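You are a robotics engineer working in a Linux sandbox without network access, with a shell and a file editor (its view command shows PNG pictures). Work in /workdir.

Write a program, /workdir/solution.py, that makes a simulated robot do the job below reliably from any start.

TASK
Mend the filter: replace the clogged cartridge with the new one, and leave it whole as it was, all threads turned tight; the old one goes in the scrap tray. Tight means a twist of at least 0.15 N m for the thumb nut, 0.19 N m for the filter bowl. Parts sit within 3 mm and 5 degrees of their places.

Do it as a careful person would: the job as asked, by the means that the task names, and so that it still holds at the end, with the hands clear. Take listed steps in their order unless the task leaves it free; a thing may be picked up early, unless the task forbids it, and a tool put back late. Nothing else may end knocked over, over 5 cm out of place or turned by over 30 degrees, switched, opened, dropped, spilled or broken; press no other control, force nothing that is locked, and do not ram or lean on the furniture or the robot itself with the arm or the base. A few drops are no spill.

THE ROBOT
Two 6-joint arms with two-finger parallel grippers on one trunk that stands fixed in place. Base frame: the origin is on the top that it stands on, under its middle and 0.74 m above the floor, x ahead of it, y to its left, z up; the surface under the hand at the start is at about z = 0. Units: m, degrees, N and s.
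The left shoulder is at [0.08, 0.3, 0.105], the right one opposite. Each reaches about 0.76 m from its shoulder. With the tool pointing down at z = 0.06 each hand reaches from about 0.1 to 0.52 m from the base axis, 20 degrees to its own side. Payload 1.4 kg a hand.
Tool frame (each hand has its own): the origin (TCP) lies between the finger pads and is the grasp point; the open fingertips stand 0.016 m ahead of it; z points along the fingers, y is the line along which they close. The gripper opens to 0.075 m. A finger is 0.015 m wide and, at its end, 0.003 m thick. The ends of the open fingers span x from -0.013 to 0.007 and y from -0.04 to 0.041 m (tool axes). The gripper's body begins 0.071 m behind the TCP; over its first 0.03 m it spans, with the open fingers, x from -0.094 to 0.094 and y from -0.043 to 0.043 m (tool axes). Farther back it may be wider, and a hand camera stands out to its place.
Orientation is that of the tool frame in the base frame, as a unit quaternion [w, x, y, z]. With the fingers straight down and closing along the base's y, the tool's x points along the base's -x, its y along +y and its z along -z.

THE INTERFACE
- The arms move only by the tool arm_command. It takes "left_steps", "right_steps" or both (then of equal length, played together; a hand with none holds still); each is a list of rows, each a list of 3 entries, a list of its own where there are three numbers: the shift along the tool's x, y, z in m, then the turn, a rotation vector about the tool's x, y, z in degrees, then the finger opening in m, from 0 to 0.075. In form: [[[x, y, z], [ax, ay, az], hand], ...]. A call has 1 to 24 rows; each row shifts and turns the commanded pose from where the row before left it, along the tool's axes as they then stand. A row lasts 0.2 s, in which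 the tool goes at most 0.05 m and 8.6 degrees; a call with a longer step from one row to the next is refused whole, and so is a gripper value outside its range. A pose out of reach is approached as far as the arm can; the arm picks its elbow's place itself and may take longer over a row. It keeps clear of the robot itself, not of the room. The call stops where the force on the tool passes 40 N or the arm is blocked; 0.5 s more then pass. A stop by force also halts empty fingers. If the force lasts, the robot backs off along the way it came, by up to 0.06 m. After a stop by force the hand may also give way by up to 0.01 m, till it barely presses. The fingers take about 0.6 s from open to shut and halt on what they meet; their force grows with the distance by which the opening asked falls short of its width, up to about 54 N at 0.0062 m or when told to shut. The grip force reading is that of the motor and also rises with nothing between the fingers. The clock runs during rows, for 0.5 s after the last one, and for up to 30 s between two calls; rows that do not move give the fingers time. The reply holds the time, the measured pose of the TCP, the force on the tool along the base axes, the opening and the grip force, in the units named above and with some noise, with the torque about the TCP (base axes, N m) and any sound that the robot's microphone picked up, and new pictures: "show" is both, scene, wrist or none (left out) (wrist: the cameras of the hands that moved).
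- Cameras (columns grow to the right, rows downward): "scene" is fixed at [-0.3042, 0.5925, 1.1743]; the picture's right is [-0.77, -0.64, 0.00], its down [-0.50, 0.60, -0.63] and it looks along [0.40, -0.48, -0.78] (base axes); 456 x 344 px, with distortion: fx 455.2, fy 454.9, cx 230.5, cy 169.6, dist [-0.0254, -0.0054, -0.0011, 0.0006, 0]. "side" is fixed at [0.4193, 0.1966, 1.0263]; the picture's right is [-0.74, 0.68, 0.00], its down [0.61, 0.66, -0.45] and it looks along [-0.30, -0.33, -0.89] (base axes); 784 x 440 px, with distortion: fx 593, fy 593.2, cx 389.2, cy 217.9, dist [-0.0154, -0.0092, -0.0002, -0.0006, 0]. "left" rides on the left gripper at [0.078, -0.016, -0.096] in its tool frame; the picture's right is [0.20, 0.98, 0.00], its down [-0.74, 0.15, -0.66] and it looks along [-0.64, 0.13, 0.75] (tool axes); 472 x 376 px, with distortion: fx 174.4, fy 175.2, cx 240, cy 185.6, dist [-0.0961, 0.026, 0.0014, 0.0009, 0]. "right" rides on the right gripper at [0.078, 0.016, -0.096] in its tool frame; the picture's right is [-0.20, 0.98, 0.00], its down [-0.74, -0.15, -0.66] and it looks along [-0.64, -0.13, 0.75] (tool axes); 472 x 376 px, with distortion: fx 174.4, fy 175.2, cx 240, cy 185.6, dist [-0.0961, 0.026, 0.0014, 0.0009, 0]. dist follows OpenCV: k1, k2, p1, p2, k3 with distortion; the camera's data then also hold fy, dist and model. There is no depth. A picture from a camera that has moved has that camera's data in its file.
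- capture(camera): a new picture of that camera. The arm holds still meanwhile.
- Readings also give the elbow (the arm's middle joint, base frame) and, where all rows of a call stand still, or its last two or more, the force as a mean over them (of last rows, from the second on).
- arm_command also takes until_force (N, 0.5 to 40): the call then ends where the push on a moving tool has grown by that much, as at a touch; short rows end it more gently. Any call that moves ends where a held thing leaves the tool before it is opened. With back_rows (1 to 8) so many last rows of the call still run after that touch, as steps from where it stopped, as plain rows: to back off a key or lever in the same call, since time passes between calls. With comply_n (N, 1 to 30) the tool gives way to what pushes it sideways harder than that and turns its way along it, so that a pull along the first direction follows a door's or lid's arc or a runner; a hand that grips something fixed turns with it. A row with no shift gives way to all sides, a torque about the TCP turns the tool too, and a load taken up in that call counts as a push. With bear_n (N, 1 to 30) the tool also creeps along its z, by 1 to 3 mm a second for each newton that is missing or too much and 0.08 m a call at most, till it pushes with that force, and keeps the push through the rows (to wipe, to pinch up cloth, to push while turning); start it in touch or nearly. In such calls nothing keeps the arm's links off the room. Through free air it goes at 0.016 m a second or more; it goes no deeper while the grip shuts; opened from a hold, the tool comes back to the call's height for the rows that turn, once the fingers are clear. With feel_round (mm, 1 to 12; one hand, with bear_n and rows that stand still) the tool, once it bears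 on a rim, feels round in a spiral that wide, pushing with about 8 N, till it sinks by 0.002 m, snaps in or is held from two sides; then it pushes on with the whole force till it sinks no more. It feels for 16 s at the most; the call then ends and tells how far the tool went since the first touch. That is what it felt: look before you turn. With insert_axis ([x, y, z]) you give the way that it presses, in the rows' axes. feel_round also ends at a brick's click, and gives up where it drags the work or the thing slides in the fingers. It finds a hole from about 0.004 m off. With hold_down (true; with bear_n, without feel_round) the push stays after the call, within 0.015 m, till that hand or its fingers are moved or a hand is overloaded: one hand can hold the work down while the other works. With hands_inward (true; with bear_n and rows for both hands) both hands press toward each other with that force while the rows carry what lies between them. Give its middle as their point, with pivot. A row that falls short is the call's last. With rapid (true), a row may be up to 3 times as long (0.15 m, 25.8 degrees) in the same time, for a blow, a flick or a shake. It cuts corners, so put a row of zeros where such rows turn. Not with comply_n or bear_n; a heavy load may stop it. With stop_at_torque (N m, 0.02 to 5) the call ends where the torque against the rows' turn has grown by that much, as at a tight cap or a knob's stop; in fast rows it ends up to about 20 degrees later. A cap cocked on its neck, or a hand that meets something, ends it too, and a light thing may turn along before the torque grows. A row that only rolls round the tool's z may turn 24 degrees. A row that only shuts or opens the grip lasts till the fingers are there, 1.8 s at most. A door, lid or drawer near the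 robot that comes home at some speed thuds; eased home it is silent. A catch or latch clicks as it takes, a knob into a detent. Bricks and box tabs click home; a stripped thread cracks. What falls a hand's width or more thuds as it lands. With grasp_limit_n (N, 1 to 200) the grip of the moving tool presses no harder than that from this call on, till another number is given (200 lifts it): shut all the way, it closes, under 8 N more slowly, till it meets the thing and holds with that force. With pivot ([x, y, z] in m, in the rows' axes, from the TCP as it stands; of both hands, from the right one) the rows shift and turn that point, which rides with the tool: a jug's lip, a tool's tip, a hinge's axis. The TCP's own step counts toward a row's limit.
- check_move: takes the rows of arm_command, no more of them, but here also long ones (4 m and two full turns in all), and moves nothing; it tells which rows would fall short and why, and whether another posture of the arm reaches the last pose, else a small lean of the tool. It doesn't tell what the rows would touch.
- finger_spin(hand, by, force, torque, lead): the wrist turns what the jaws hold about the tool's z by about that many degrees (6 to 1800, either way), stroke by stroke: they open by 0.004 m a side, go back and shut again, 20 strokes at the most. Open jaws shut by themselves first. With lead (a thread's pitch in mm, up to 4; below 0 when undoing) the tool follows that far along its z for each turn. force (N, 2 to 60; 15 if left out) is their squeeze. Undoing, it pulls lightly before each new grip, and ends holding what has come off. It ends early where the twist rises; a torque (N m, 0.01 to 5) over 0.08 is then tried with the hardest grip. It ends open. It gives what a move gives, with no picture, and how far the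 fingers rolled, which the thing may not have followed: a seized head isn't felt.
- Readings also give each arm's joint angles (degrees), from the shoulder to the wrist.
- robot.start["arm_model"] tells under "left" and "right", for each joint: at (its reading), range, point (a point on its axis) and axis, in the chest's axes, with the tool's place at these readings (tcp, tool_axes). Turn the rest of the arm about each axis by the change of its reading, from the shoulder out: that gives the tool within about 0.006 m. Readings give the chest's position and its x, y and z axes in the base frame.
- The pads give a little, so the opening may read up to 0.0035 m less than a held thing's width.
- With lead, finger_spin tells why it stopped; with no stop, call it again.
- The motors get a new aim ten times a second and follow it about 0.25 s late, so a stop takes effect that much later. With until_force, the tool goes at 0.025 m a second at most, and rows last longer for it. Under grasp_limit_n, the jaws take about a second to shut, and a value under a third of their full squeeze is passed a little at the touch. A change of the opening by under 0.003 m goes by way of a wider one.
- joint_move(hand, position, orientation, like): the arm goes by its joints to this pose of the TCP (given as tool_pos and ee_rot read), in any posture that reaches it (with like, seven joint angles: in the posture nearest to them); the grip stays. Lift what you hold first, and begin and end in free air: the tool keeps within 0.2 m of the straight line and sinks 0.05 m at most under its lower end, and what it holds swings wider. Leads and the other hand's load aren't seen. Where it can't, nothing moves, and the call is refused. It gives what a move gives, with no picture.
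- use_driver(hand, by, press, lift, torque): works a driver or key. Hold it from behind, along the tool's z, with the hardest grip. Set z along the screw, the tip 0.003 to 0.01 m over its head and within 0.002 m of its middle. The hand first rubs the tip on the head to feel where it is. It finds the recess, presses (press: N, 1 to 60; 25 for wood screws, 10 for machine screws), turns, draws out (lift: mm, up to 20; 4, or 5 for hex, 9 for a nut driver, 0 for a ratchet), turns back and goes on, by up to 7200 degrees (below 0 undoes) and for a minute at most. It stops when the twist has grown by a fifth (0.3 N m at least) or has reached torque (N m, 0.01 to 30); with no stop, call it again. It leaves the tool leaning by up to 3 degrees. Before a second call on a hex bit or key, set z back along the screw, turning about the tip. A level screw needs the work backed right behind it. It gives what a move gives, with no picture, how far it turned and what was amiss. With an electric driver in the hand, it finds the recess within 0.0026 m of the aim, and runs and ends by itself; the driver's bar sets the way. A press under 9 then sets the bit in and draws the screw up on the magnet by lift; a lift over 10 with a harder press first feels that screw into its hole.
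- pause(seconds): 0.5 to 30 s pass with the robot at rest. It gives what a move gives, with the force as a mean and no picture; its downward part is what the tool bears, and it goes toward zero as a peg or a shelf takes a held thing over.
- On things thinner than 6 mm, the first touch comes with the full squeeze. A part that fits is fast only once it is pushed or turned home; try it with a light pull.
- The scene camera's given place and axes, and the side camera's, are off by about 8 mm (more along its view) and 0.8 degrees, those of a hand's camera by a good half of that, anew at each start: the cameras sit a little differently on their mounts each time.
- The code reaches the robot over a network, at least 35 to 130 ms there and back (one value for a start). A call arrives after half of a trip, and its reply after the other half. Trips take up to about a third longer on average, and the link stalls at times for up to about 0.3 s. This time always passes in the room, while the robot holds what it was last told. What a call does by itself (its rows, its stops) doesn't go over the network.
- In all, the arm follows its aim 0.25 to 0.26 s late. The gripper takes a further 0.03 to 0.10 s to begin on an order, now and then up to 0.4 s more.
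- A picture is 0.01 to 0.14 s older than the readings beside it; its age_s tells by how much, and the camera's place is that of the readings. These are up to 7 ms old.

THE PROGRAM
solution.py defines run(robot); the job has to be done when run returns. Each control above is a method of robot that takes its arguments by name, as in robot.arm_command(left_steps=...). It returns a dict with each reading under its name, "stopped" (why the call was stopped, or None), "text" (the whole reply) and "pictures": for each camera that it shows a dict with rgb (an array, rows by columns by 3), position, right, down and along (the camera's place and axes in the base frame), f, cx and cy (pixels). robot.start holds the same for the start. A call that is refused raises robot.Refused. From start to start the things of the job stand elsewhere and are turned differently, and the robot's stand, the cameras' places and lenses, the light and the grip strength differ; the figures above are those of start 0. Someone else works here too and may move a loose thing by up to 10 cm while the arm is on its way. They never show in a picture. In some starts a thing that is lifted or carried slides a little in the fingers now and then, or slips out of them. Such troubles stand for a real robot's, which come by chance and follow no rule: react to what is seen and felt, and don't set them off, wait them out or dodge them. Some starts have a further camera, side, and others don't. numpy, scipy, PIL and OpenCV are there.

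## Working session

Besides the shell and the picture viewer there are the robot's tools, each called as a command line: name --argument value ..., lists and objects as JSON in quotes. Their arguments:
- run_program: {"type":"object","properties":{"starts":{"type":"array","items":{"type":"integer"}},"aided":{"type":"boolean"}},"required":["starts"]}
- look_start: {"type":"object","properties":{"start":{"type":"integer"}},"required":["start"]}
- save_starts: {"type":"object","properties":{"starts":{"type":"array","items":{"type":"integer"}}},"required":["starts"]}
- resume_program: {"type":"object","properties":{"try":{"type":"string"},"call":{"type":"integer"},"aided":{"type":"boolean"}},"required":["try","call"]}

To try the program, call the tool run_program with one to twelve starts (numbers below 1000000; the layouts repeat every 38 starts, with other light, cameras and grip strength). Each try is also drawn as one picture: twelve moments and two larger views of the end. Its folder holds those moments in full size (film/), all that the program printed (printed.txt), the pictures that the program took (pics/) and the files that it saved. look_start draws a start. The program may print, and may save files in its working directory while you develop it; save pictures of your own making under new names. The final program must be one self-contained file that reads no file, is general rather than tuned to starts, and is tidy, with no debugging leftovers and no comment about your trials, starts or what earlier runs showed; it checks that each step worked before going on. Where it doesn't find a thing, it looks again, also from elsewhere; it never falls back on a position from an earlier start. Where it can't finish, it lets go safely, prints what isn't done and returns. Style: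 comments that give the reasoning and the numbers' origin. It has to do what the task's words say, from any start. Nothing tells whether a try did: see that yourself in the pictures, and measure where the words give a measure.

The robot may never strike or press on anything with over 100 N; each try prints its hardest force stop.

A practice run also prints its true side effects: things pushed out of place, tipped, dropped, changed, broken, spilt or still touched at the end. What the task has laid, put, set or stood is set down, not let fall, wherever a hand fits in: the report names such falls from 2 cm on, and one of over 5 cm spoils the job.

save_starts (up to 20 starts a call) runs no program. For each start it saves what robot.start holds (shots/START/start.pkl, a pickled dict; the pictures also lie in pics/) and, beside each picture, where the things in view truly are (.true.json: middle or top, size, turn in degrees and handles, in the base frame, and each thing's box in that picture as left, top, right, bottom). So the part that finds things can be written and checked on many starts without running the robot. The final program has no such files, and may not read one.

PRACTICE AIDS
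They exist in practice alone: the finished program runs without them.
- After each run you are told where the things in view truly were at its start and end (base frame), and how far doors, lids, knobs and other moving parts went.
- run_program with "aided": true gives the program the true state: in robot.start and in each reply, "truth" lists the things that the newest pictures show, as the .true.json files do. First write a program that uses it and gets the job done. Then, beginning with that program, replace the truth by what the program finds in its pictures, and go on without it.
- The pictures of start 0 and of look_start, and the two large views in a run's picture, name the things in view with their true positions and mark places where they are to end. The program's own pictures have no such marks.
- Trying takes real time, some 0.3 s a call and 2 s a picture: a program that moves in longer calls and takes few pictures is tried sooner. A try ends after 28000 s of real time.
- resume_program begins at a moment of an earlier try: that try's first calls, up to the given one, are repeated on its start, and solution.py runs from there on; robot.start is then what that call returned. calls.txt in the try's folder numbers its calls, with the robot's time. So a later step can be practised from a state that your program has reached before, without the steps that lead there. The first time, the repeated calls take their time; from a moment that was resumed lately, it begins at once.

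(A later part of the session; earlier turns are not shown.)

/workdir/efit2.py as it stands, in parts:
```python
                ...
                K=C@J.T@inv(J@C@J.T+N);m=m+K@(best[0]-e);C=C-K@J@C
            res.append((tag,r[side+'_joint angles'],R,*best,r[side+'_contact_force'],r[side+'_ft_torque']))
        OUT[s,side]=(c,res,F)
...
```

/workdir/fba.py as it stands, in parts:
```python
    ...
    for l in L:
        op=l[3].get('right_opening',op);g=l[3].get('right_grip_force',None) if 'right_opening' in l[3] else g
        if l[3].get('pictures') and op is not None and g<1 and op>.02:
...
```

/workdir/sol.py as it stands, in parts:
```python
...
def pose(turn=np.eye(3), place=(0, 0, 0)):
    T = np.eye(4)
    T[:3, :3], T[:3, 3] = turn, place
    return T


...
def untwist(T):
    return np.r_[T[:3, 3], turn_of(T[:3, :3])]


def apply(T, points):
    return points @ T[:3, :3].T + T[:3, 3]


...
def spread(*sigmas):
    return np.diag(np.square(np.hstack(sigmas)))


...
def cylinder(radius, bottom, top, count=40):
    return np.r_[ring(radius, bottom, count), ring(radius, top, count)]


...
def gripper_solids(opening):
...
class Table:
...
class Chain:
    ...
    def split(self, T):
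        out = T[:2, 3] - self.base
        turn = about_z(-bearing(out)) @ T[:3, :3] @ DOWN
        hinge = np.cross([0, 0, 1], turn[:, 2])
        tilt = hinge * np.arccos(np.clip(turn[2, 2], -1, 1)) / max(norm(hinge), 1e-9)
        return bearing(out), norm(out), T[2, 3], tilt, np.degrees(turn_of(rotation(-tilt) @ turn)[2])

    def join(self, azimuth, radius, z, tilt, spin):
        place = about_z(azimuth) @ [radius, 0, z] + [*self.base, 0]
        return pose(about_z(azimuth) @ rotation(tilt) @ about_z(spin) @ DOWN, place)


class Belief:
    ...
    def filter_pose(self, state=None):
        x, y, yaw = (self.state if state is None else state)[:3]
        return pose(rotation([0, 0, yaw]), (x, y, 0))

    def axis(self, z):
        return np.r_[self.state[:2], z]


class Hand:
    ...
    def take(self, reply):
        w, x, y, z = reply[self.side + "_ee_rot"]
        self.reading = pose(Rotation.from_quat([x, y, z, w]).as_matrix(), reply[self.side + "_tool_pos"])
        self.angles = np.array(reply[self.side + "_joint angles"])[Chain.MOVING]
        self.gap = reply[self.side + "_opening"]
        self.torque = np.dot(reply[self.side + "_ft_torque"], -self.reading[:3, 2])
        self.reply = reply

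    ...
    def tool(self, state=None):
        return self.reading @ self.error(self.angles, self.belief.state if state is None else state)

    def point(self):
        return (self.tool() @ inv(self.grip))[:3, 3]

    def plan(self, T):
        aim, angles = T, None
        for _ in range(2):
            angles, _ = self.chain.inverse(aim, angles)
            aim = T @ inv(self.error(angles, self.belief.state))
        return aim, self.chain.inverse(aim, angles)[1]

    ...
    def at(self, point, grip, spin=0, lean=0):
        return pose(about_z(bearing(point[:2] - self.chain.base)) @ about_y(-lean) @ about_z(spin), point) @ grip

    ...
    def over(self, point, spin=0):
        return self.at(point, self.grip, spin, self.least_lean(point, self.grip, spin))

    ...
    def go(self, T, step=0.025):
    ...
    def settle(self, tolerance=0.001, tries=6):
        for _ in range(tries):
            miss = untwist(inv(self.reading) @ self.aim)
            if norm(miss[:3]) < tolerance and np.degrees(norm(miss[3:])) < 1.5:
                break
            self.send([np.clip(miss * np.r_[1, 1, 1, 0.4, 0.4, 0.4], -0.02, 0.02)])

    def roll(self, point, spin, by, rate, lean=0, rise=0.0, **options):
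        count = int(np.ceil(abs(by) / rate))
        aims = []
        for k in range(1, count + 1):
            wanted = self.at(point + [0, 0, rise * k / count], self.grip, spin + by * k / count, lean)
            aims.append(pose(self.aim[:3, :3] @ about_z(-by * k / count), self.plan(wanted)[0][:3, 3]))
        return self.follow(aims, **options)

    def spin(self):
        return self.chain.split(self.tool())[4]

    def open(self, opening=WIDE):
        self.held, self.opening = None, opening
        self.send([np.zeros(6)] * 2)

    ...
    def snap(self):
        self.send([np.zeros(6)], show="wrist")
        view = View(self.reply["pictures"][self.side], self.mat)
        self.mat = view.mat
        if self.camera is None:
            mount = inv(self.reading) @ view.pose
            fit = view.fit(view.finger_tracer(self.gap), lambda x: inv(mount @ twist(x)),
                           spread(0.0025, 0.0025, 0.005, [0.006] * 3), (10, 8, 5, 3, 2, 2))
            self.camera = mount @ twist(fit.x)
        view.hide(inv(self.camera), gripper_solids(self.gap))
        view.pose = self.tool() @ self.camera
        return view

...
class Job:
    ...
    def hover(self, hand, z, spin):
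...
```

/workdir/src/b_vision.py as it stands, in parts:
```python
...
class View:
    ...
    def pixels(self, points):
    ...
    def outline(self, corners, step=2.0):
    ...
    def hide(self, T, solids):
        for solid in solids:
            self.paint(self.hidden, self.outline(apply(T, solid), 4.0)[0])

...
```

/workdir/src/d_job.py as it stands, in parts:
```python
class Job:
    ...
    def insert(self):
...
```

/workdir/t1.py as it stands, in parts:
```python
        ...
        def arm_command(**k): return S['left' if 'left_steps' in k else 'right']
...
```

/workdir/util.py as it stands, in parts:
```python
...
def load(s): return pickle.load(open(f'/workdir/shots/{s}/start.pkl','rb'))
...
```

```bash
cd /workdir && awk 'BEGIN{p=0} /^345\./{p=1} p' runs/015_start0/trace.txt | grep -v '^  File\|^    [ ~a-z]' | cut -c1-200 | head -90; grep -A1 LOOK runs/015_start0/trace.txt | tail -20 | cut -c1-200
```

```text
345.5 r insert>travel>rise>go n8 p [ -32.  -219.5  141.4] sp60 lag [ 1.2 -1.3  1.4] [ 0.  -0.2  0.1] q4 86 F [-1.4 -0.3 -2.6] tz 0.00 op 28.9 14.0  
347.0 r insert>travel>go n4 p [ -11.5 -220.6  141.9] sp31 lag [-0.8  0.3  1.9] [-0.2  0.3 -0.7] q4 82 F [-1.7  1.1 -2.6] tz 0.02 op 28.9 14.2  
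349.0 r insert>travel>go n7 p [-64.2 -61.3 141.2] sp0 lag [ 0.3 -0.4  1.1] [-0.5  0.1 -0.1] q4 80 F [ 1.6 -0.4  0.4] tz 0.08 op 28.9 13.7  
350.4 r insert>travel>go n4 p [ -0.5  -0.8 140.4] sp0 lag [-0.2 -0.9  0.3] [-0.4  0.3 -0.1] q4 79 F [-3.7 -3.6 -5. ] tz 0.02 op 28.9 14.0  
351.5 r insert>hover>go n2 p [  0.6   0.3 113.7] sp0 lag [ 1.1  0.3 -0.4] [-0.4  0.7 -0.1] q4 73 F [2.2 2.  2.7] tz 0.00 op 28.9 14.2  
352.3 r insert>hover>settle n1 p [  0.   -1.3 114.7] sp0 lag [ 0.2 -1.4  0.7] [-0.1  0.2 -0. ] q4 72 F [1.9 1.1 0.3] tz 0.01 op 28.9 13.8  
353.1 r insert>hover>settle n1 p [ -0.7  -0.7 114.7] sp0 lag [-0.6 -0.7  0.7] [-0.1  0.2 -0.2] q4 72 F [ 0.9 -0.1  0.6] tz 0.02 op 28.9 14.0  
353.9 r insert>hover>settle n1 p [ -0.6   0.8 114.5] sp0 lag [-0.6  0.7  0.5] [-0.1 -0.1 -0.3] q4 72 F [ 0.2 -1.1 -0.4] tz 0.04 op 28.9 13.8  
354.7 r insert>hover>settle n1 p [  0.1   0.8 114.4] sp0 lag [0.1 0.6 0.4] [-0.1 -0.2 -0.2] q4 72 F [1.  1.  1.8] tz 0.01 op 28.9 14.1  
355.6 r insert>hover>look>snap n1 p [ -0.1   0.7 114.4] sp0 lag [-0.1  0.6  0.4] [-0.1 -0.2 -0.2] q4 72 F [ 0.  -0.1  0.2] tz -0.00 op 28.9 13.5  
   LOOK 21 fixed fix:0.90/336 feel:0.88/54 feel:0.87/54 feel:0.55/54 feel:0.37/58 feel:0.24/62 p [  0.6   0.6 114.7] held [  7.1  -0.2  40.4 -10. ]
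357.4 r insert>press>go n5 p [ 1.5  0.9 95.8] sp0 lag [ 1.6  0.9 -0.2] [-0.2  0.2 -0.2] q4 68 F [3.  3.5 1.9] tz 0.01 op 28.9 13.6  
358.6 r insert>press>go n3 p [ 0.4  0.6 85. ] sp0 lag [ 0.7  0.7 -0.1] [-0.2  0.4 -0.3] q4 66 F [2.3 1.4 2.7] tz 0.03 op 28.9 14.0  
361.2 r insert>press>go n10 p [ 0.1 -0.  51.5] sp0 lag [ 0.  -0.1  6.5] [ 0.1 -0.1 -0.1] q4 58 F [1.6 1.5 6.2] tz 0.03 op 28.9 13.9  
362.0 r insert>ease n1 p [ 0.1 -0.2 51.9] sp0 lag [ 0.1 -0.3  1.4] [ 0.1 -0.1  0.1] q4 58 F [ 0.3 -0.6  0.2] tz 0.02 op 28.9 13.9  
363.3 r insert>open n2 p [ 0.5 -0.6 51.9] sp0 lag [ 0.5 -0.7  1.4] [ 0.1 -0.1  0.1] q4 58 F [-1.  -0.8  0.7] tz 0.02 op 58.9 0.1  
364.5 r insert>hover>go n3 p [ 0.7  0.7 90.9] sp0 lag [ 0.7  0.8 -1.2] [ 0.   0.1 -0.2] q4 67 F [-0.7 -1.4 -2.3] tz 0.03 op 58.9 0.1  
365.3 r insert>hover>settle n1 p [ 0.6 -0.3 92.8] sp0 lag [ 0.5 -0.4  0.8] [ 0.  -0.1  0.1] q4 67 F [1.7 1.  0.8] tz 0.04 op 58.9 0.0  
366.1 r insert>hover>settle n1 p [ 0.3  0.1 92.7] sp0 lag [ 0.2 -0.1  0.7] [-0.1 -0.2  0.1] q4 67 F [0.1 0.8 1.6] tz -0.03 op 58.9 0.1  
366.9 r insert>hover>look>snap n1 p [ 0.3 -0.  92.7] sp0 lag [ 0.2 -0.2  0.7] [-0.1 -0.2  0.1] q4 67 F [1.4 1.6 1.1] tz 0.02 op 58.9 0.0  
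   LOOK 22 fixed fix:0.87/364 p [ 0.5 -0.5 92.8]  
368.3 r screw_on>pick>open n2 p [  0.3  -0.6 116.7] sp0 lag [ 0.  -0.2  0.6] [-0.1 -0.2  0.1] q4 67 F [0.5 1.2 1.1] tz -0.00 op 74.9 0.0  
369.3 r screw_on>pick>travel>rise>go n2 p [  1.2   0.2 140.8] sp-0 lag [-1.1 -1.2  0.9] [ 0.2 -0.5  0.3] q4 83 F [-4.  -2.9 -3.1] tz 0.03 op 74.9 0.0  
370.7 r screw_on>pick>travel>go n4 p [-63.1 -59.4 140.8] sp-0 lag [0.9 2.  0.8] [ 0.2 -0.3  0.3] q4 81 F [4.  2.8 3.2] tz 0.06 op 74.9 0.1  
372.4 r screw_on>pick>travel>go n5 p [ -10.9 -166.5  140.4] sp45 lag [0.7 1.2 0.4] [ 0.1 -0.2  0.2] q4 82 F [1.5 2.4 3. ] tz -0.06 op 74.9 0.0  
374.2 r screw_on>pick>travel>go n6 p [  73.8 -155.2  140.7] sp90 lag [-2.2 -1.3  0.7] [ 0.4 -0.   0.5] q4 81 F [-5.3 -1.2 -4.5] tz -0.08 op 74.9 0.0  
375.0 r screw_on>pick>look>snap n1 p [  74.4 -154.   140.6] sp90 lag [-1.5  0.   0.6] [0.3 0.1 0.2] q4 81 F [-0.8 -0.8 -0.6] tz -0.01 op 74.9 0.0  
   LOOK 23 fixed fix:0.87/122 p [  74.4 -153.8  140.3]  
   SIGHT thumb nut [  75.3 -153.7   -0. ] ['0.76']
376.8 r screw_on>pick>go n5 p [  76.5 -153.    26.2] sp90 lag [1.  0.7 4.3] [ 0.7 -0.1  0. ] q4 55 F [ 0.1 -0.3  2.3] tz 0.05 op 74.9 0.0  
378.6 r screw_on>pick>open n2 p [  75.  -154.6   23.6] sp90 lag [-0.4 -0.9  1.7] [0.3 0.  0.1] q4 55 F [ 0.3 -0.3 -0.3] tz -0.02 op 57.0 0.1  
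379.9 r screw_on>pick>look>snap n1 p [  74.8 -153.5   23.6] sp90 lag [-0.6  0.2  1.7] [ 0.3  0.  -0.1] q4 55 F [3.6 1.5 1.1] tz 0.07 op 60.0 0.1  
   LOOK 24 fixed fix:0.83/73 p [  75.2 -154.1   23.1]  
   SIGHT thumb nut [  75.6 -154.6   -0.1] ['0.96']
381.7 r screw_on>pick>go n2 p [  76.1 -155.4    5.3] sp90 lag [ 0.3 -0.8  2.5] [0.7 0.1 0.2] q4 50 F [3.1 1.5 1. ] tz 0.02 op 58.5 0.1  
383.1 r screw_on>pick>settle n1 p [  75.2 -155.4    1.2] sp90 lag [-0.5 -0.8 -1.7] [-0.1 -0.   0.1] q4 50 F [ 0.1  0.3 -1.2] tz -0.04 op 59.7 0.6  
384.4 r screw_on>pick>settle n1 p [  76.  -154.2    1.9] sp90 lag [ 0.3  0.4 -1. ] [ 0.1 -0.  -0.1] q4 50 F [-1.3 -0.1 -0.6] tz -0.00 op 56.6 0.1  
385.4 r screw_on>pick>look>snap n1 p [  76.1 -154.1    1.9] sp90 lag [ 0.4  0.5 -1. ] [ 0.1 -0.  -0.1] q4 50 F [-0.9 -0.8 -0.1] tz 0.01 op 56.6 0.0  
   LOOK 25 NOFIX fix:0.92/51 p [  76.1 -154.1    1.9]  
   SIGHT thumb nut [  75.6 -155.    -0.1] ['0.93']
386.3 r screw_on>pick>go n1 p [  76.2 -153.7    2. ] sp90 lag [0.6 1.3 2.1] [ 0.2 -0.1 -0.2] q4 50 F [0.4 0.4 0.8] tz 0.04 op 56.6 0.0  
387.1 r screw_on>pick>settle n1 p [  76.4 -155.1    0.3] sp90 lag [ 0.7 -0.1  0.4] [ 0.3  0.  -0. ] q4 50 F [-0.5  0.6  3.3] tz -0.04 op 56.6 0.1  
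389.8 r screw_on>pick>shut n2 p [  75.7 -155.    -0.8] sp90 lag [-0.   0.  -0.7] [0.3 0.  0.3] q4 50 F [-0.9  0.2  1.7] tz 0.06 op 25.5 20.7  
391.2 r screw_on>pick>go n4 p [  74.  -156.2   25. ] sp90 lag [-1.6 -1.1 -5. ] [-0.4  0.  -0. ] q4 56 F [ 0.4  0.8 -1.1] tz -0.01 op 25.5 21.3  
392.0 r screw_on>pick>look>snap n1 p [  74.2 -155.9   24.9] sp90 lag [-1.4 -0.9 -5.1] [-0.3 -0.  -0. ] q4 56 F [ 0.1 -0.1 -0.8] tz -0.01 op 25.5 21.0  
   LOOK 26 fixed fix:0.97/74 feel:1.00/30 feel:1.00/29 feel:0.90/30 feel:0.07/37 feel:0.14/45 p [  74.3 -155.3   23.6] held [-0.1 -0.1 20.2 -0.3]
394.4 r screw_on>travel>rise>go n8 p [  75.2 -155.1  136.2] sp90 lag [ 0.9  0.3 -3.8] [ 0.   0.1 -0. ] q4 81 F [-2.5 -0.6 -1.9] tz -0.00 op 25.5 21.6  
396.2 r screw_on>travel>go n6 p [ -10.  -166.8  137. ] sp45 lag [ 1.4  1.8 -2.9] [ 0.1 -0.1 -0.5] q4 82 F [2.9 0.8 1.2] tz 0.06 op 25.5 21.5  
397.8 r screw_on>travel>go n5 p [-64.2 -61.  137.5] sp49 lag [-0.1  0.1 -2.5] [ 0.2 -0.2  0.3] q4 82 F [1.8 1.3 0.1] tz -0.04 op 25.5 20.8  
399.9 r screw_on>travel>go n7 p [ -2.   -1.3 137.1] sp99 lag [-2.1 -1.2 -2.9] [-0.1  0.2  0.2] q4 81 F [-2.2 -1.5 -2. ] tz -0.07 op 25.5 21.2  
400.9 r screw_on>hover>go n2 p [ -1.   -0.2 111.6] sp99 lag [-1.  -0.1 -1.4] [-0.   0.1  0.3] q4 75 F [-0.9  0.9  2.7] tz -0.05 op 25.5 21.1  
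401.7 r screw_on>hover>settle n1 p [ -0.3  -0.4 111.7] sp99 lag [-0.3 -0.3 -1.3] [-0.   0.1  0.3] q4 75 F [-1.5 -1.5 -2.1] tz -0.03 op 25.5 21.0  
402.5 r screw_on>hover>settle n1 p [  0.    0.2 112.5] sp100 lag [-0.   0.3 -0.5] [-0.   0.1 -0.1] q4 76 F [-3.9 -4.  -3.2] tz -0.06 op 25.5 20.7  
403.4 r screw_on>hover>look>snap n1 p [  0.4   0.6 112.7] sp100 lag [ 0.4  0.7 -0.3] [ 0.1  0.1 -0.1] q4 75 F [-1.2 -1.1 -1.6] tz 0.00 op 25.5 20.7  
   LOOK 27 fixed fix:0.71/322 feel:0.71/30 feel:0.74/29 feel:0.65/29 feel:0.06/36 feel:0.14/42 p [ -0.9   2.  111.5] held [-0.3 -0.3 20.7 -0.5]
404.4 r screw_on>hover>go n1 p [  0.9   1.  112.5] sp100 lag [ 0.8  0.9 -0.4] [ 0.2  0.  -0.1] q4 76 F [-2.2 -0.3 -1.3] tz -0.04 op 25.5 21.3  
405.2 r screw_on>hover>settle n1 p [  0.9   1.  112.7] sp100 lag [ 0.8  0.9 -0.2] [ 0.2  0.  -0.1] q4 76 F [ 0.7 -1.  -0.6] tz -0.01 op 25.5 20.2  
406.0 r screw_on>hover>settle n1 p [  0.8   1.  112.8] sp100 lag [ 0.7  0.9 -0.1] [ 0.2  0.  -0.1] q4 76 F [0.8 1.2 0. ] tz -0.03 op 25.5 20.8  
406.9 r screw_on>hover>settle n1 p [  0.5  -0.7 113.4] sp100 lag [ 0.5 -0.8  0.5] [ 0.2  0.  -0.1] q4 76 F [-0.4  1.2 -1.3] tz -0.08 op 25.5 21.3  
407.7 r screw_on>hover>settle n1 p [ -0.1  -0.4 112.3] sp100 lag [-0.1 -0.4 -0.7] [-0.1  0.1 -0.1] q4 76 F [1.2 0.8 0.3] tz -0.01 op 25.5 20.5  
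408.5 r screw_on>hover>look>snap n1 p [ -0.2  -0.4 112.3] sp100 lag [-0.2 -0.4 -0.7] [-0.1  0.1 -0.1] q4 76 F [1.3 1.5 0.1] tz -0.01 op 25.5 20.9  
   LOOK 28 fixed fix:0.72/319 feel:0.79/30 feel:0.76/29 feel:0.61/29 feel:0.04/36 feel:0.12/41 p [ -0.1  -0.6 112.1] held [-0.4 -0.3 20.9 -0.5]
410.3 r screw_on>press>go n5 p [ -1.   -2.3 104.6] sp100 lag [-1.1 -2.5  9.7] [0.5 0.3 0.2] q4 74 F [1.9 3.3 7.3] tz -0.04 op 25.5 20.7  
411.3 r screw_on>look>snap n1 p [ -1.4  -1.9 104.5] sp100 lag [-1.5 -2.1  9.6] [0.5 0.3 0.2] q4 74 F [0.5 2.  7.2] tz -0.00 op 25.5 21.5  
   LOOK 29 fixed fix:0.72/327 feel:1.00/30 feel:1.00/29 feel:0.93/29 feel:0.03/36 feel:0.08/41 p [ -1.4  -2.3 104.8] held [-0.3 -0.4 20.8 -0.6]
415.6 r screw_on>roll n17 p [ -1.1   3.5 104.5] sp-100 lag [-1.2  2.8  9.6] [-1.3  0.8 -0.8] q4 72 F [1.4 0.6 9.4] tz 0.10 op 25.5 21.2  
416.4 r screw_on>look>snap n1 p [ -0.4   2.7 104.9] sp-100 lag [-0.5  2.   9.9] [-1.3  0.8 -0.7] q4 72 F [0.1 0.3 6.8] tz 0.04 op 25.5 20.7  
   LOOK 30 fixed fix:0.84/315 feel:1.00/29 feel:1.00/29 feel:1.00/29 feel:0.04/36 feel:0.25/42 p [ -0.7   3.  104.7] held [-0.5 -0.4 21.2 -0.7]
417.4 r screw_on>ease n1 p [ -3.9   0.7 105.1] sp-101 lag [-3.4 -0.1  1.2] [ 0.   0.7 -0.5] q4 74 F [-2.2 -1.7 -2.7] tz 0.03 op 25.5 21.0  
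418.6 r screw_on>open n2 p [ -3.5   0.3 105.4] sp-101 lag [-3.  -0.5  1.5] [ 0.2  0.8 -0.3] q4 74 F [-1.2 -1.  -0.1] tz 0.01 op 43.7 0.0  
418.6 r screw_on>roll n9 p [ -3.5   1.  106.6] sp-101 lag [-4.  -3.3  1.9] [   1.1   -0.1 -159.8] q4 74 F [-1.2 -1.  -0.1] tz 0.01 op 43.7 0.0  
Traceback (most recent call last):
Refused: row 1 steps farther than a row can; nothing moved

state [ 269.2 -101.1] [90.2  0.  -0.1  0.1  3.2  0.5  1.2] [ 0.1  0.3 -0.   1.4 -1.5  1.2]
   LOOK 24 fixed fix:0.83/73 p [  75.2 -154.1   23.1]  
      truth cartridge [ 1.  0. 52.] y85 t0.0 nut [  75. -154.    0.] y-94 t0.0 bowl [-148.  -21.    0.] y-13 t0.0 old [-117.  150.    4.] y-59 t0.0
--
   LOOK 25 NOFIX fix:0.92/51 p [  76.1 -154.1    1.9]  
      truth cartridge [ 1.  0. 52.] y85 t0.0 nut [  75. -154.    0.] y-94 t0.0 bowl [-148.  -21.    0.] y-13 t0.0 old [-117.  150.    4.] y-59 t0.0
--
   LOOK 26 fixed fix:0.97/74 feel:1.00/30 feel:1.00/29 feel:0.90/30 feel:0.07/37 feel:0.14/45 p [  74.3 -155.3   23.6] held [-0.1 -0.1 20.2 -0.3]
      truth cartridge [ 1.  0. 52.] y85 t0.0 nut [  73. -154.   25.] y-95 t0.0 bowl [-148.  -21.    0.] y-13 t0.0 old [-117.  150.    4.] y-59 t0.0
--
   LOOK 27 fixed fix:0.71/322 feel:0.71/30 feel:0.74/29 feel:0.65/29 feel:0.06/36 feel:0.14/42 p [ -0.9   2.  111.5] held [-0.3 -0.3 20.7 -0.5]
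      truth cartridge [ 1.  0. 52.] y85 t0.0 nut [  0.   1. 113.] y-50 t0.0 bowl [-148.  -21.    0.] y-13 t0.0 old [-117.  150.    4.] y-59 t0.0
--
   LOOK 28 fixed fix:0.72/319 feel:0.79/30 feel:0.76/29 feel:0.61/29 feel:0.04/36 feel:0.12/41 p [ -0.1  -0.6 112.1] held [-0.4 -0.3 20.9 -0.5]
      truth cartridge [ 1.  0. 52.] y85 t0.0 nut [  1.  -1. 114.] y-50 t0.0 bowl [-148.  -21.    0.] y-13 t0.0 old [-117.  150.    4.] y-59 t0.0
--
   LOOK 29 fixed fix:0.72/327 feel:1.00/30 feel:1.00/29 feel:0.93/29 feel:0.03/36 feel:0.08/41 p [ -1.4  -2.3 104.8] held [-0.3 -0.4 20.8 -0.6]
      truth cartridge [ 1.  0. 52.] y85 t0.0 nut [  0.  -3. 107.] y-50 t0.0 bowl [-148.  -21.    0.] y-13 t0.0 old [-117.  150.    4.] y-59 t0.0
--
   LOOK 30 fixed fix:0.84/315 feel:1.00/29 feel:1.00/29 feel:1.00/29 feel:0.04/36 feel:0.25/42 p [ -0.7   3.  104.7] held [-0.5 -0.4 21.2 -0.7]
      truth cartridge [ 1.  0. 52.] y85 t0.0 nut [  0.   3. 107.] y111 t2.0 bowl [-148.  -21.    0.] y-13 t0.0 old [-117.  150.    4.] y-59 t0.0
```

```bash
cd /workdir && cat > solution.py <<'EOF'
import numpy as np
def run(robot):
    sg=1
    def t(row,**o):
        try:
            r=robot.arm_command(left_steps=[[row[:3],row[3:],0.075]],**o)
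            robot.arm_command(left_steps=[[[0,0,0],[0,0,-row[5]],0.075]])
            return 'ok'
        except robot.Refused as e: return 'NO'
    for a in (12,18,22,23.5):
        print(a,'x',[(s,t([s/1000,0,0,0,0,a])) for s in (0.5,1,1.5,2,3,5,10)])
    print('z',[(s,t([0,0,s/1000,0,0,22])) for s in (0.5,1,1.5,2,3,5,-10)])
    print('tilt',[(s,t([0,0,0,s,0,22])) for s in (0.1,0.5,1,2)])
    print('rapid',t([0.01,0,0,1,0,24],rapid=True),t([0.01,0,0,1,0,20],rapid=True,stop_at_torque=0.2))
EOF
cat > q1.py <<'EOF'
import pickle,numpy as np,sys
sys.path.insert(0,'.');import sol
np.set_printoptions(suppress=True,precision=1,linewidth=200)
for d in ('015_start0','015_start4'):
    looks=pickle.load(open(f'runs/{d}/looks.pkl','rb'))[0]
    for k,l in enumerate(looks):
        f=3 if l['side']=='left' else 15
        s=l['state'];print(k,l['side'][0],l['fixed']+0,l['stack'][-24:].ljust(24),s[:2]*1000,np.degrees(s[f:f+6]),s[f+6:f+9]*1000,np.degrees(s[f+9:f+12]))
    print(looks[0]['F0'])
EOF
python q1.py
```

```text
0 l 0 survey                   [ 270.3 -100.3] [ 0.  -0.1  0.1  3.2  0.5  1.5] [0.2 0.4 0.1] [-0.1 -0.  -0. ]
1 r 1 survey                   [ 269.2 -101.1] [ 0.1  0.1 -0.   1.4 -1.6  1.2] [ 0.   0.1 -0.5] [-0.2  0.1 -0. ]
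2 r 1 remove>unscrew>approach  [ 269.4 -101.5] [ 0.1  0.1  0.   1.5 -1.5  1.3] [0.  0.  0.3] [ 0.2 -0.1  0.1]
3 r 1 remove>unscrew>approach  [ 269.5 -101.6] [ 0.1  0.2  0.   1.5 -1.4  1.4] [0.  0.  0.4] [ 0.2 -0.1  0.1]
4 r 1 e>unscrew>approach>hover [ 269.6 -101.8] [ 0.1  0.2  0.   1.5 -1.4  1.4] [ 0.4 -0.1  0.5] [ 0.3 -0.1 -0.1]
5 r 1 remove>park              [ 270.  -101.8] [ 0.2  0.2  0.   1.4 -1.4  1.6] [-0.1  0.4 -0.6] [ 0.1 -0.1  0.1]
6 r 1 remove>park>set_down     [ 270.1 -101.9] [ 0.1  0.3 -0.1  1.5 -1.3  1.5] [-0.7  0.7 -0.7] [-0.2  0.2 -0.1]
7 r 1 remove>unscrew>approach  [ 270.1 -101.9] [ 0.1  0.3 -0.1  1.5 -1.3  1.5] [-0.4  0.3  0.4] [ 0.2 -0.1 -0. ]
8 r 1 remove>unscrew>approach  [ 270.1 -102. ] [ 0.1  0.3 -0.1  1.5 -1.3  1.5] [-0.4  0.4  0.4] [ 0.2 -0.1 -0. ]
9 r 1 e>unscrew>approach>hover [ 270.2 -102.1] [ 0.1  0.4 -0.   1.5 -1.3  1.6] [0.3 0.1 0.2] [ 0.3 -0.  -0.1]
10 r 1 remove>park              [ 270.1 -102.2] [ 0.2  0.3 -0.   1.5 -1.3  1.6] [-0.1 -0.2  0.4] [ 0.1  0.  -0.1]
11 r 1 remove>park>set_down     [ 269.9 -101.9] [ 0.2  0.3 -0.1  1.5 -1.3  1.5] [ 0.7 -0.3  0.6] [ 0.1 -0.  -0.1]
12 r 1 scrap>approach           [ 269.6 -101.5] [ 0.1  0.3 -0.1  1.5 -1.4  1.4] [-0.4 -1.1 -0.4] [-0.1 -0.1  0.1]
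13 r 1 scrap>approach           [ 269.5 -101.5] [ 0.1  0.3 -0.1  1.5 -1.4  1.4] [-0.4 -1.4 -0.4] [-0.1 -0.1  0.2]
14 r 1 scrap>approach>hover     [ 269.5 -101.5] [ 0.1  0.3 -0.1  1.5 -1.4  1.4] [-0.5 -1.1 -0.5] [-0.2 -0.1  0. ]
15 r 1 scrap                    [ 269.6 -101.5] [ 0.1  0.3 -0.   1.5 -1.4  1.3] [-0.4 -0.2 -0.8] [ 0.1  0.1 -0.1]
16 r 1 scrap>set_down           [ 269.4 -101.3] [ 0.1  0.3 -0.   1.5 -1.4  1.2] [-0.3 -0.7 -1.3] [-0.1 -0.  -0.1]
17 r 1 insert>pick              [ 269.3 -101.2] [ 0.1  0.3 -0.   1.4 -1.4  1.3] [ 0.2 -0.8  0.2] [ 0.2 -0.1  0.2]
18 r 1 insert>pick              [ 269.3 -101.1] [ 0.1  0.3 -0.   1.4 -1.4  1.3] [ 0.4 -0.6  0.2] [ 0.2 -0.1  0.1]
19 r 0 insert>pick              [ 269.3 -101.1] [ 0.1  0.3 -0.   1.4 -1.4  1.3] [ 0.4 -0.6  0.2] [ 0.2 -0.1  0.1]
20 r 1 insert>pick              [ 269.3 -101.1] [ 0.1  0.3 -0.   1.4 -1.4  1.3] [ 0.4 -0.7  0.3] [ 0.2 -0.1  0.2]
21 r 1 insert>hover             [ 269.2 -101.1] [ 0.1  0.3 -0.   1.4 -1.5  1.2] [-0.5 -0.5 -0.2] [-0.1  0.  -0. ]
22 r 1 insert>hover             [ 269.2 -101. ] [ 0.1  0.3 -0.   1.4 -1.5  1.2] [-0.4 -0.9 -0.3] [-0.1  0.  -0. ]
23 r 1 screw_on>pick            [ 269.2 -101.1] [ 0.1  0.3 -0.   1.4 -1.5  1.2] [-0.1 -0.   0.3] [ 0.  -0.1 -0.1]
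24 r 1 screw_on>pick            [ 269.1 -101. ] [ 0.1  0.3 -0.   1.4 -1.5  1.2] [ 0.5 -0.3  0.6] [ 0.   0.  -0.1]
25 r 0 screw_on>pick            [ 269.1 -101. ] [ 0.1  0.3 -0.   1.4 -1.5  1.2] [ 0.5 -0.3  0.6] [ 0.   0.  -0.1]
26 r 1 screw_on>pick            [ 269.1 -101.1] [ 0.1  0.3 -0.   1.4 -1.5  1.2] [ 0.  -0.3  0.8] [ 0.  -0.  -0.2]
27 r 1 screw_on>hover           [ 269.2 -101. ] [ 0.1  0.3 -0.   1.4 -1.5  1.2] [-1.4 -0.1  0.8] [ 0.2 -0.2 -0.1]
28 r 1 screw_on>hover           [ 269.2 -101. ] [ 0.1  0.3 -0.   1.4 -1.5  1.2] [-1.2 -0.1  0.9] [ 0.3 -0.1 -0.2]
29 r 1 screw_on                 [ 269.2 -101. ] [ 0.1  0.3 -0.   1.4 -1.5  1.2] [-1.   0.3  0.6] [ 0.3 -0.  -0.2]
30 r 1 screw_on                 [ 269.2 -101.1] [ 0.1  0.3 -0.   1.4 -1.5  1.2] [ 0.6  0.  -0.3] [ 0.2  0.  -0.1]
[ 0.3 -0.1  0. ]
0 l 1 survey                   [270.   -1.5] [ 0.2 -0.1 -0.   5.1 -0.3 -1.6] [ 0.2  0.1 -0. ] [-0.   0.1  0.1]
1 r 1 survey                   [269.8  -1.5] [ 0.1 -0.  -0.1  1.1  0.3  1.6] [ 0.  -0.1 -0.2] [-0. -0.  0.]
2 l 1 remove>unscrew>approach  [270.2  -1.4] [ 0.3 -0.1 -0.   5.  -0.2 -1.6] [-0.  -0.2 -2.1] [0.  0.1 0.2]
3 l 1 remove>unscrew>approach  [270.2  -1.4] [ 0.3 -0.1 -0.1  5.  -0.2 -1.6] [-0.  -0.2 -2.2] [-0.   0.1  0.2]
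4 l 1 e>unscrew>approach>hover [270.3  -1.4] [ 0.3 -0.1 -0.   5.  -0.2 -1.6] [-0.1 -0.5 -2.3] [-0.   0.1  0.2]
[0.3 0.  0. ]
```

run_program --starts '[0]' --aided true

```text
start 0: the program ran to its end; ended at 37 s after 62 calls; force stops 0; side effects: none; picture: runs/016_start0/film.png
truly, at the start (base frame, m): cartridge middle [0.235, -0.317, 0.022], turned 94.0 degrees; thumb nut middle [0.27, -0.1, 0.103], turned -90.0 degrees; filter bowl middle [0.27, -0.1, 0.084], turned -90.0 degrees; clogged cartridge middle [0.27, -0.1, 0.074], turned -90.0 degrees; scrap top [0.159, 0.061, 0.004], turned -125.0 degrees; leaflet middle [0.499, -0.218, 0.133], turned -90.0 degrees; dust mask middle [0.65, 0.4, 0.032], turned -70.0 degrees; scrap tray middle [0.159, 0.061, 0.018], turned -125.0 degrees
truly, at the end (base frame, m): cartridge middle [0.235, -0.317, 0.022], turned 94.0 degrees; thumb nut middle [0.27, -0.1, 0.103], turned -90.0 degrees; filter bowl middle [0.27, -0.1, 0.084], turned -90.0 degrees; clogged cartridge middle [0.27, -0.1, 0.074], turned -90.0 degrees; scrap top [0.159, 0.061, 0.004], turned -125.0 degrees; leaflet middle [0.499, -0.218, 0.133], turned -90.0 degrees; dust mask middle [0.65, 0.4, 0.032], turned -70.0 degrees; scrap tray middle [0.159, 0.061, 0.018], turned -125.0 degrees
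12 x [(0.5, 'ok'), (1, 'ok'), (1.5, 'ok'), (2, 'NO'), (3, 'NO'), (5, 'NO'), (10, 'NO')]
18 x [(0.5, 'ok'), (1, 'ok'), (1.5, 'ok'), (2, 'NO'), (3, 'NO'), (5, 'NO'), (10, 'NO')]
22 x [(0.5, 'ok'), (1, 'ok'), (1.5, 'ok'), (2, 'NO'), (3, 'NO'), (5, 'NO'), (10, 'NO')]
23.5 x [(0.5, 'ok'), (1, 'ok'), (1.5, 'ok'), (2, 'NO'), (3, 'NO'), (5, 'NO'), (10, 'NO')]
z [(0.5, 'ok'), (1, 'ok'), (1.5, 'ok'), (2, 'NO'), (3, 'NO'), (5, 'NO'), (-10, 'NO')]
tilt [(0.1, 'ok'), (0.5, 'ok'), (1, 'ok'), (2, 'ok')]
rapid ok ok
```

```bash
cd /workdir && cat util.py | head -40; cat > ov.py <<'EOF'
import pickle,numpy as np,sys,cv2
sys.path.insert(0,'.');import sol
def view(d,k,looks=None):
    looks=looks or pickle.load(open(f'runs/{d}/looks.pkl','rb'))[0];l=looks[k]
    lens=dict(l['lens'],rgb=cv2.imread(f'runs/{d}/look{k:03d}.png')[...,::-1].copy())
    v=sol.View(lens,l['mat']);v.pose=l['pose'];v.hide(sol.inv(l['camera']),sol.gripper_solids(l['gap']))
    return v,l
def draw(v,items,S=3):
    im=cv2.resize(v.lens['rgb'][...,::-1],None,fx=S,fy=S,interpolation=cv2.INTER_CUBIC)
    for T,solids,c in items:
        for s in solids:
            p=v.outline(sol.apply(sol.inv(v.pose)@T,s),3)[0]
            for u in v.pixels(p): cv2.circle(im,tuple(np.int32(((u+.5)*S-.5)*16)),8,c,-1,cv2.LINE_AA,4)
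    return im
if __name__=='__main__':
    d=sys.argv[1];ims=[];job=None
    for k in sys.argv[2:]:
        v,l=view(d,int(k));F=sol.Belief().filter_pose(l['state'])
        it=[(F,[s for s,c in sol.FILTER if c],(0,255,0))]
        if l['held']:
            r,h={'bowl':(.0275,.012),'thumb nut':(.0133,.014)}.get(l['held'],(.0149,.044))
            it.append((l['tool']@sol.inv(l['grip']),[sol.cylinder(r,0,h)],(0,255,255)))
        ims.append(draw(v,it)[150:950,250:1150])
    while len(ims)%2 and len(ims)>1: ims.append(0*ims[0])
    cv2.imwrite('view/ov.png',np.vstack([np.hstack(ims[i:i+2]) for i in range(0,len(ims),2)]))
EOF
python ov.py 015_start0 28 30
```

```text
import pickle,json,numpy as np,cv2
from PIL import Image
def sheet(ims,cols):
    h=max(i.shape[0] for i in ims); w=max(i.shape[1] for i in ims)
    rows=(len(ims)+cols-1)//cols
    S=np.zeros((rows*h,cols*w,3),np.uint8)
    for k,i in enumerate(ims): S[k//cols*h:k//cols*h+i.shape[0],k%cols*w:k%cols*w+i.shape[1]]=i
    return S
def load(s): return pickle.load(open(f'/workdir/shots/{s}/start.pkl','rb'))
def truth(s,c=None):
    T={}
    for cc in ([c] if c else ['left','right','scene','side']):
        try:
            for t in json.load(open(f'/workdir/shots/{s}/pics/000_{cc}.true.json'))['things']: T[t['name']]=t
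        except FileNotFoundError: pass
    return T
def save(a,n): Image.fromarray(a).save(f'/workdir/view/{n}.png')
def crop(im,cx,cy,r,z):
    p=cv2.copyMakeBorder(im,r,r,r,r,cv2.BORDER_CONSTANT)
    cx=int(np.clip(cx,0,im.shape[1]-1));cy=int(np.clip(cy,0,im.shape[0]-1))
    return cv2.resize(p[cy:cy+2*r,cx:cx+2*r],None,fx=z,fy=z,interpolation=cv2.INTER_CUBIC)
def project(c,P):
    P=np.asarray(P,float)-c['position']
    x=P@c['right'];y=P@c['down'];z=P@c['along']
    z=np.where(z<1e-4,1e-4,z);x=x/z;y=y/z
    k1,k2,p1,p2,k3=c['dist'];r2=x*x+y*y;k=1+r2*(k1+r2*(k2+r2*k3))
    return np.stack([c['f']*(x*k+2*p1*x*y+p2*(r2+2*x*x))+c['cx'],c['fy']*(y*k+p1*(r2+2*y*y)+2*p2*x*y)+c['cy']],-1)
def rect(c,ctr,z,half,res):
    g=np.arange(-half,half,res)+res/2
    X,Y=np.meshgrid(-g,-g,indexing='ij')
    uv=project(c,np.stack([X+ctr[0],Y+ctr[1],X*0+z],-1)).astype(np.float32)
    return cv2.remap(c['rgb'],uv[...,0],uv[...,1],cv2.INTER_CUBIC)
```

View /workdir/view/ov.png

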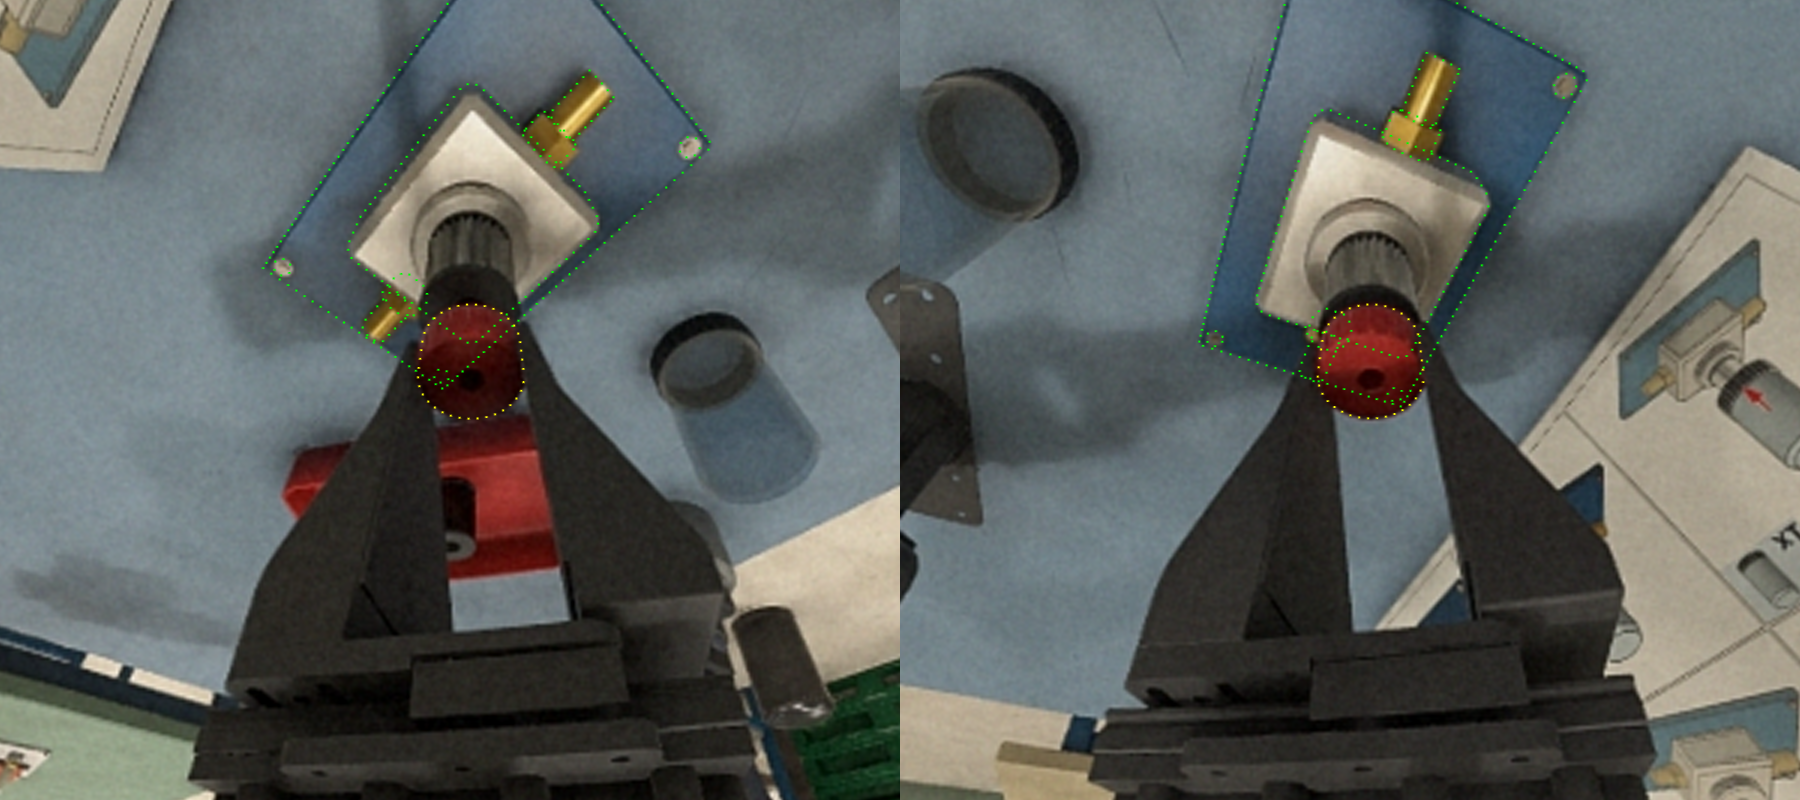

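```bash
cd /workdir && grep -n '408.5' runs/015_start0/calls.txt; cat > rec.py <<'EOF'
"""dev wrapper: logs every call of sol.py with truth; checkpoints at every look"""
import sys,pickle,time,traceback,os,numpy as np,cv2,io
cv2.setNumThreads(1)
np.set_printoptions(suppress=True,precision=1,linewidth=250)
SHORT={'thumb nut':('nut',.007),'filter bowl':('bowl',.042),'cartridge':('new',.022),'clogged cartridge':('old',.022)}
def dump(job,robot):
    class P(pickle.Pickler):
        def persistent_id(s,o):
            if o is robot: return 'robot'
            if o is job.table.cells: return 'cells'
            if isinstance(o,dict) and 'pictures' in o and 'clock' in o: return 'reply'
    b=io.BytesIO();P(b).dump(job);import zlib;return zlib.compress(b.getvalue(),1)
def undump(sol,data,robot):
    import zlib
    class U(pickle.Unpickler):
        def persistent_load(s,i): return {'robot':robot,'cells':sol.Table().cells,'reply':robot.start}[i]
    return U(io.BytesIO(zlib.decompress(data))).load()
def wrap(sol,robot,main=None,resume=None,job=None,F0=None):
    out=open('trace.txt','w');looks=[];truth={}
    def say(*a): print(*a,file=out,flush=True)
    def stack(): return '>'.join(f.name for f in traceback.extract_stack() if f.filename==sol.__file__ and f.name not in('run','work','send','follow','<lambda>','attempt'))
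    if resume:
        l=pickle.load(open(f'/workdir/runs/{resume[0]}/looks.pkl','rb'))[0][resume[1]]
        job=undump(sol,l['job'],robot);F0=l['F0']
    job=job or sol.Job(robot);sol.say=say
    def tell(T): return ' '.join('%s %s y%.0f t%.1f'%(SHORT[t['name']][0],np.array(np.array(t['centre'])-F0-[0,0,SHORT[t['name']][1]])*1000,t['yaw'],t.get('tilt',0)) for t in T if t['name'] in SHORT)
    sol.tell=tell
    send0=sol.Hand.send
    def send(h,rows,**o):
        try: return send0(h,rows,**o)
        finally:
            r=h.reply;e=sol.untwist(sol.inv(h.aim)@h.reading);p=h.point()-job.belief.axis(0)
            say(f"{r['clock']:.1f} {h.side[0]} {stack()} n{len(rows)} p",p*1000,'sp%.0f'%h.spin(),'lag',(h.reading-h.aim)[:3,3]*1000,'%.1f'%np.degrees(e[5]),'F',np.round(r[h.side+'_contact_force']).astype(int),'tz %.2f'%h.torque,'op %.1f'%(h.gap*1000),'%.0f'%r[h.side+'_grip_force'],r['stopped'] or '',[l for l in r['text'].split('\n') if not l.startswith(('left','right','chest','clock','truth','stopped'))] or '')
    sol.Hand.send=send
    fit0=sol.View.fit;fits=[]
    def fit(v,*a,**k):
        f=fit0(v,*a,**k);fits.append((stack().split('>')[-1],f));return f
    sol.View.fit=fit
    if F0 is None:
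        F0=[t for t in robot.start.get('truth') or [] if t['name']=='filter bowl']
        F0=np.r_[F0[0]['centre'][:2],0] if F0 else None
    look0=sol.Job.look
    def look(j,h,*a,**kw):
        fits.clear();g0=h.grip;v=look0(j,h,*a,**kw);k=len(looks)
        cv2.imwrite(f'look{k:03d}.png',v.lens['rgb'][...,::-1])
        T=h.reply.get('truth') or []
        looks.append(dict(stack=stack(),side=h.side,clock=h.reply['clock'],lens={a:b for a,b in v.lens.items() if a!='rgb'},pose=v.pose,tool=h.tool(),camera=h.camera,mat=h.mat,gap=h.gap,held=h.held and h.held.name,grip=h.grip,grip0=g0,state=j.belief.state.copy(),truth=T,F0=F0,fixed=v.fixed,point=h.point(),reading=h.reading,job=dump(j,robot)))
        say('   LOOK',k,'fixed' if v.fixed else 'NOFIX',' '.join('%s:%.2f/%d'%(n[:2],f.quality,f.count) for n,f in fits),'p',(h.point()-j.belief.axis(0))*1000,'held' if h.held else '',np.r_[sol.inv(h.grip)[:3,3]*1000,np.degrees(np.arcsin(sol.inv(h.grip)[0,2]))] if h.held else '')
        if F0 is not None and T: say('      truth',tell(T))
        return v
    sol.Job.look=look
    sight0=sol.Job.sight
    def sight(j,view,part,*a):
        fits.clear();f=sight0(j,view,part,*a)
        say('   SIGHT',part.name,f and (f[1][:3,3]-j.belief.axis(0))*1000,['%.2f'%x.quality for n,x in fits]);return f
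    sol.Job.sight=sight
    t0=time.process_time()
    try: (main or sol.Job.work)(job)
    except Exception as e:
        say(traceback.format_exc());print('EXC',repr(e)[:200],'>'.join(f.name for f in traceback.extract_tb(e.__traceback__))[-150:])
    say('state',job.belief.state[:2]*1000,np.degrees(job.belief.state[2:9]),np.degrees(job.belief.state[15:21]))
    print('cpu %.0f clock %.0f looks %d'%(time.process_time()-t0,max(h.reply['clock'] for h in job.hands),len(looks)))
    pickle.dump((looks,np.packbits(job.table.bare),np.packbits(job.table.low)),open('looks.pkl','wb'))
EOF
cat > old15.py <<'EOF'
"""rebuild the job of run 015 start 0 at look 28"""
import pickle,numpy as np,types
def job(sol,robot,k=28):
    st=pickle.load(open('/workdir/shots/0/start.pkl','rb'))
    j=sol.Job(types.SimpleNamespace(start=st));j.robot=robot
    l=pickle.load(open('/workdir/runs/015_start0/looks.pkl','rb'))[0][k]
    for h in j.hands: h.robot=robot;h.take(robot.start);h.aim=h.reading
    h=j.hands[1];j.active=j.fitter=h
    j.belief.state=l['state'].copy();j.belief.cov=sol.spread(.001,.001,.003,*[np.radians([.15]*6),j.belief.LOCAL]*2)
    h.camera,h.mat,h.grip,h.fixed_at,h.fixes=l['camera'],l['mat'],l['grip'],h.angles,20
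    h.held,h.opening,h.squeeze=j.nut,0.0,25
    h.aim=h.plan(h.over(j.belief.axis(0.113),100))[0]
    j.bowl.pose=sol.pose(place=j.belief.axis(0)+[-.148,-.021,0])
    return j,l['F0']
EOF
cat > solution.py <<'EOF'
import sys;sys.path.insert(0,'/workdir')
import sol,rec,old15,numpy as np
from sol import *
def main(j):
    h=j.fitter;B=j.belief
    h.roll(B.axis(0.113),100,-100,20)
    j.hover(h,0.111,0)
    # land at a row of offsets and see where it sinks
    for dx,dy in [(0,0),(1,0),(2,0),(-1,0),(-2,0),(0,1),(0,2),(0,-1),(0,-2),(3,0),(-3,0)]:
        o=np.array([dx,dy,0])/1000
        h.go(h.at(B.axis(0.108)+o,h.grip,0));h.settle(0.0006,8)
        a=(h.point()-B.axis(0))*1000
        out=[]
        for z in (0.105,0.102,0.098):
            h.go(h.at(B.axis(z)+o,h.grip,0),0.002);out.append((h.point()-B.axis(0))*1000)
        sol.say('RES',dx,dy,a,*out)
def run(robot):
    j,F0=old15.job(sol,robot)
    rec.wrap(sol,robot,main,job=j,F0=F0)
EOF
```

```text
287:287 408.5 s arm_command
```

resume_program --try "015_start0" --call 287 --aided true

```text
start 0: the program ran to its end; ended at 492 s after 92 calls; force stops 0; side effects: vf nut is still touched; picture: runs/017_start0/film.png
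truly, at the start (base frame, m): cartridge middle [0.235, -0.317, 0.022], turned 94.0 degrees; thumb nut middle [0.27, -0.1, 0.103], turned -90.0 degrees; filter bowl middle [0.27, -0.1, 0.084], turned -90.0 degrees; clogged cartridge middle [0.27, -0.1, 0.074], turned -90.0 degrees; scrap top [0.159, 0.061, 0.004], turned -125.0 degrees; leaflet middle [0.499, -0.218, 0.133], turned -90.0 degrees; dust mask middle [0.65, 0.4, 0.032], turned -70.0 degrees; scrap tray middle [0.159, 0.061, 0.018], turned -125.0 degrees
truly, at the end (base frame, m): cartridge middle [0.271, -0.1, 0.074], turned 85.0 degrees; thumb nut middle [0.267, -0.102, 0.114], turned -150.0 degrees; filter bowl middle [0.122, -0.121, 0.042], turned -13.0 degrees; clogged cartridge middle [0.153, 0.05, 0.026], turned -59.0 degrees; scrap top [0.159, 0.061, 0.004], turned -125.0 degrees; scrap tray middle [0.159, 0.061, 0.018], turned -125.0 degrees; leaflet middle [0.499, -0.218, 0.133], turned -90.0 degrees
cpu 1 clock 492 looks 1
```

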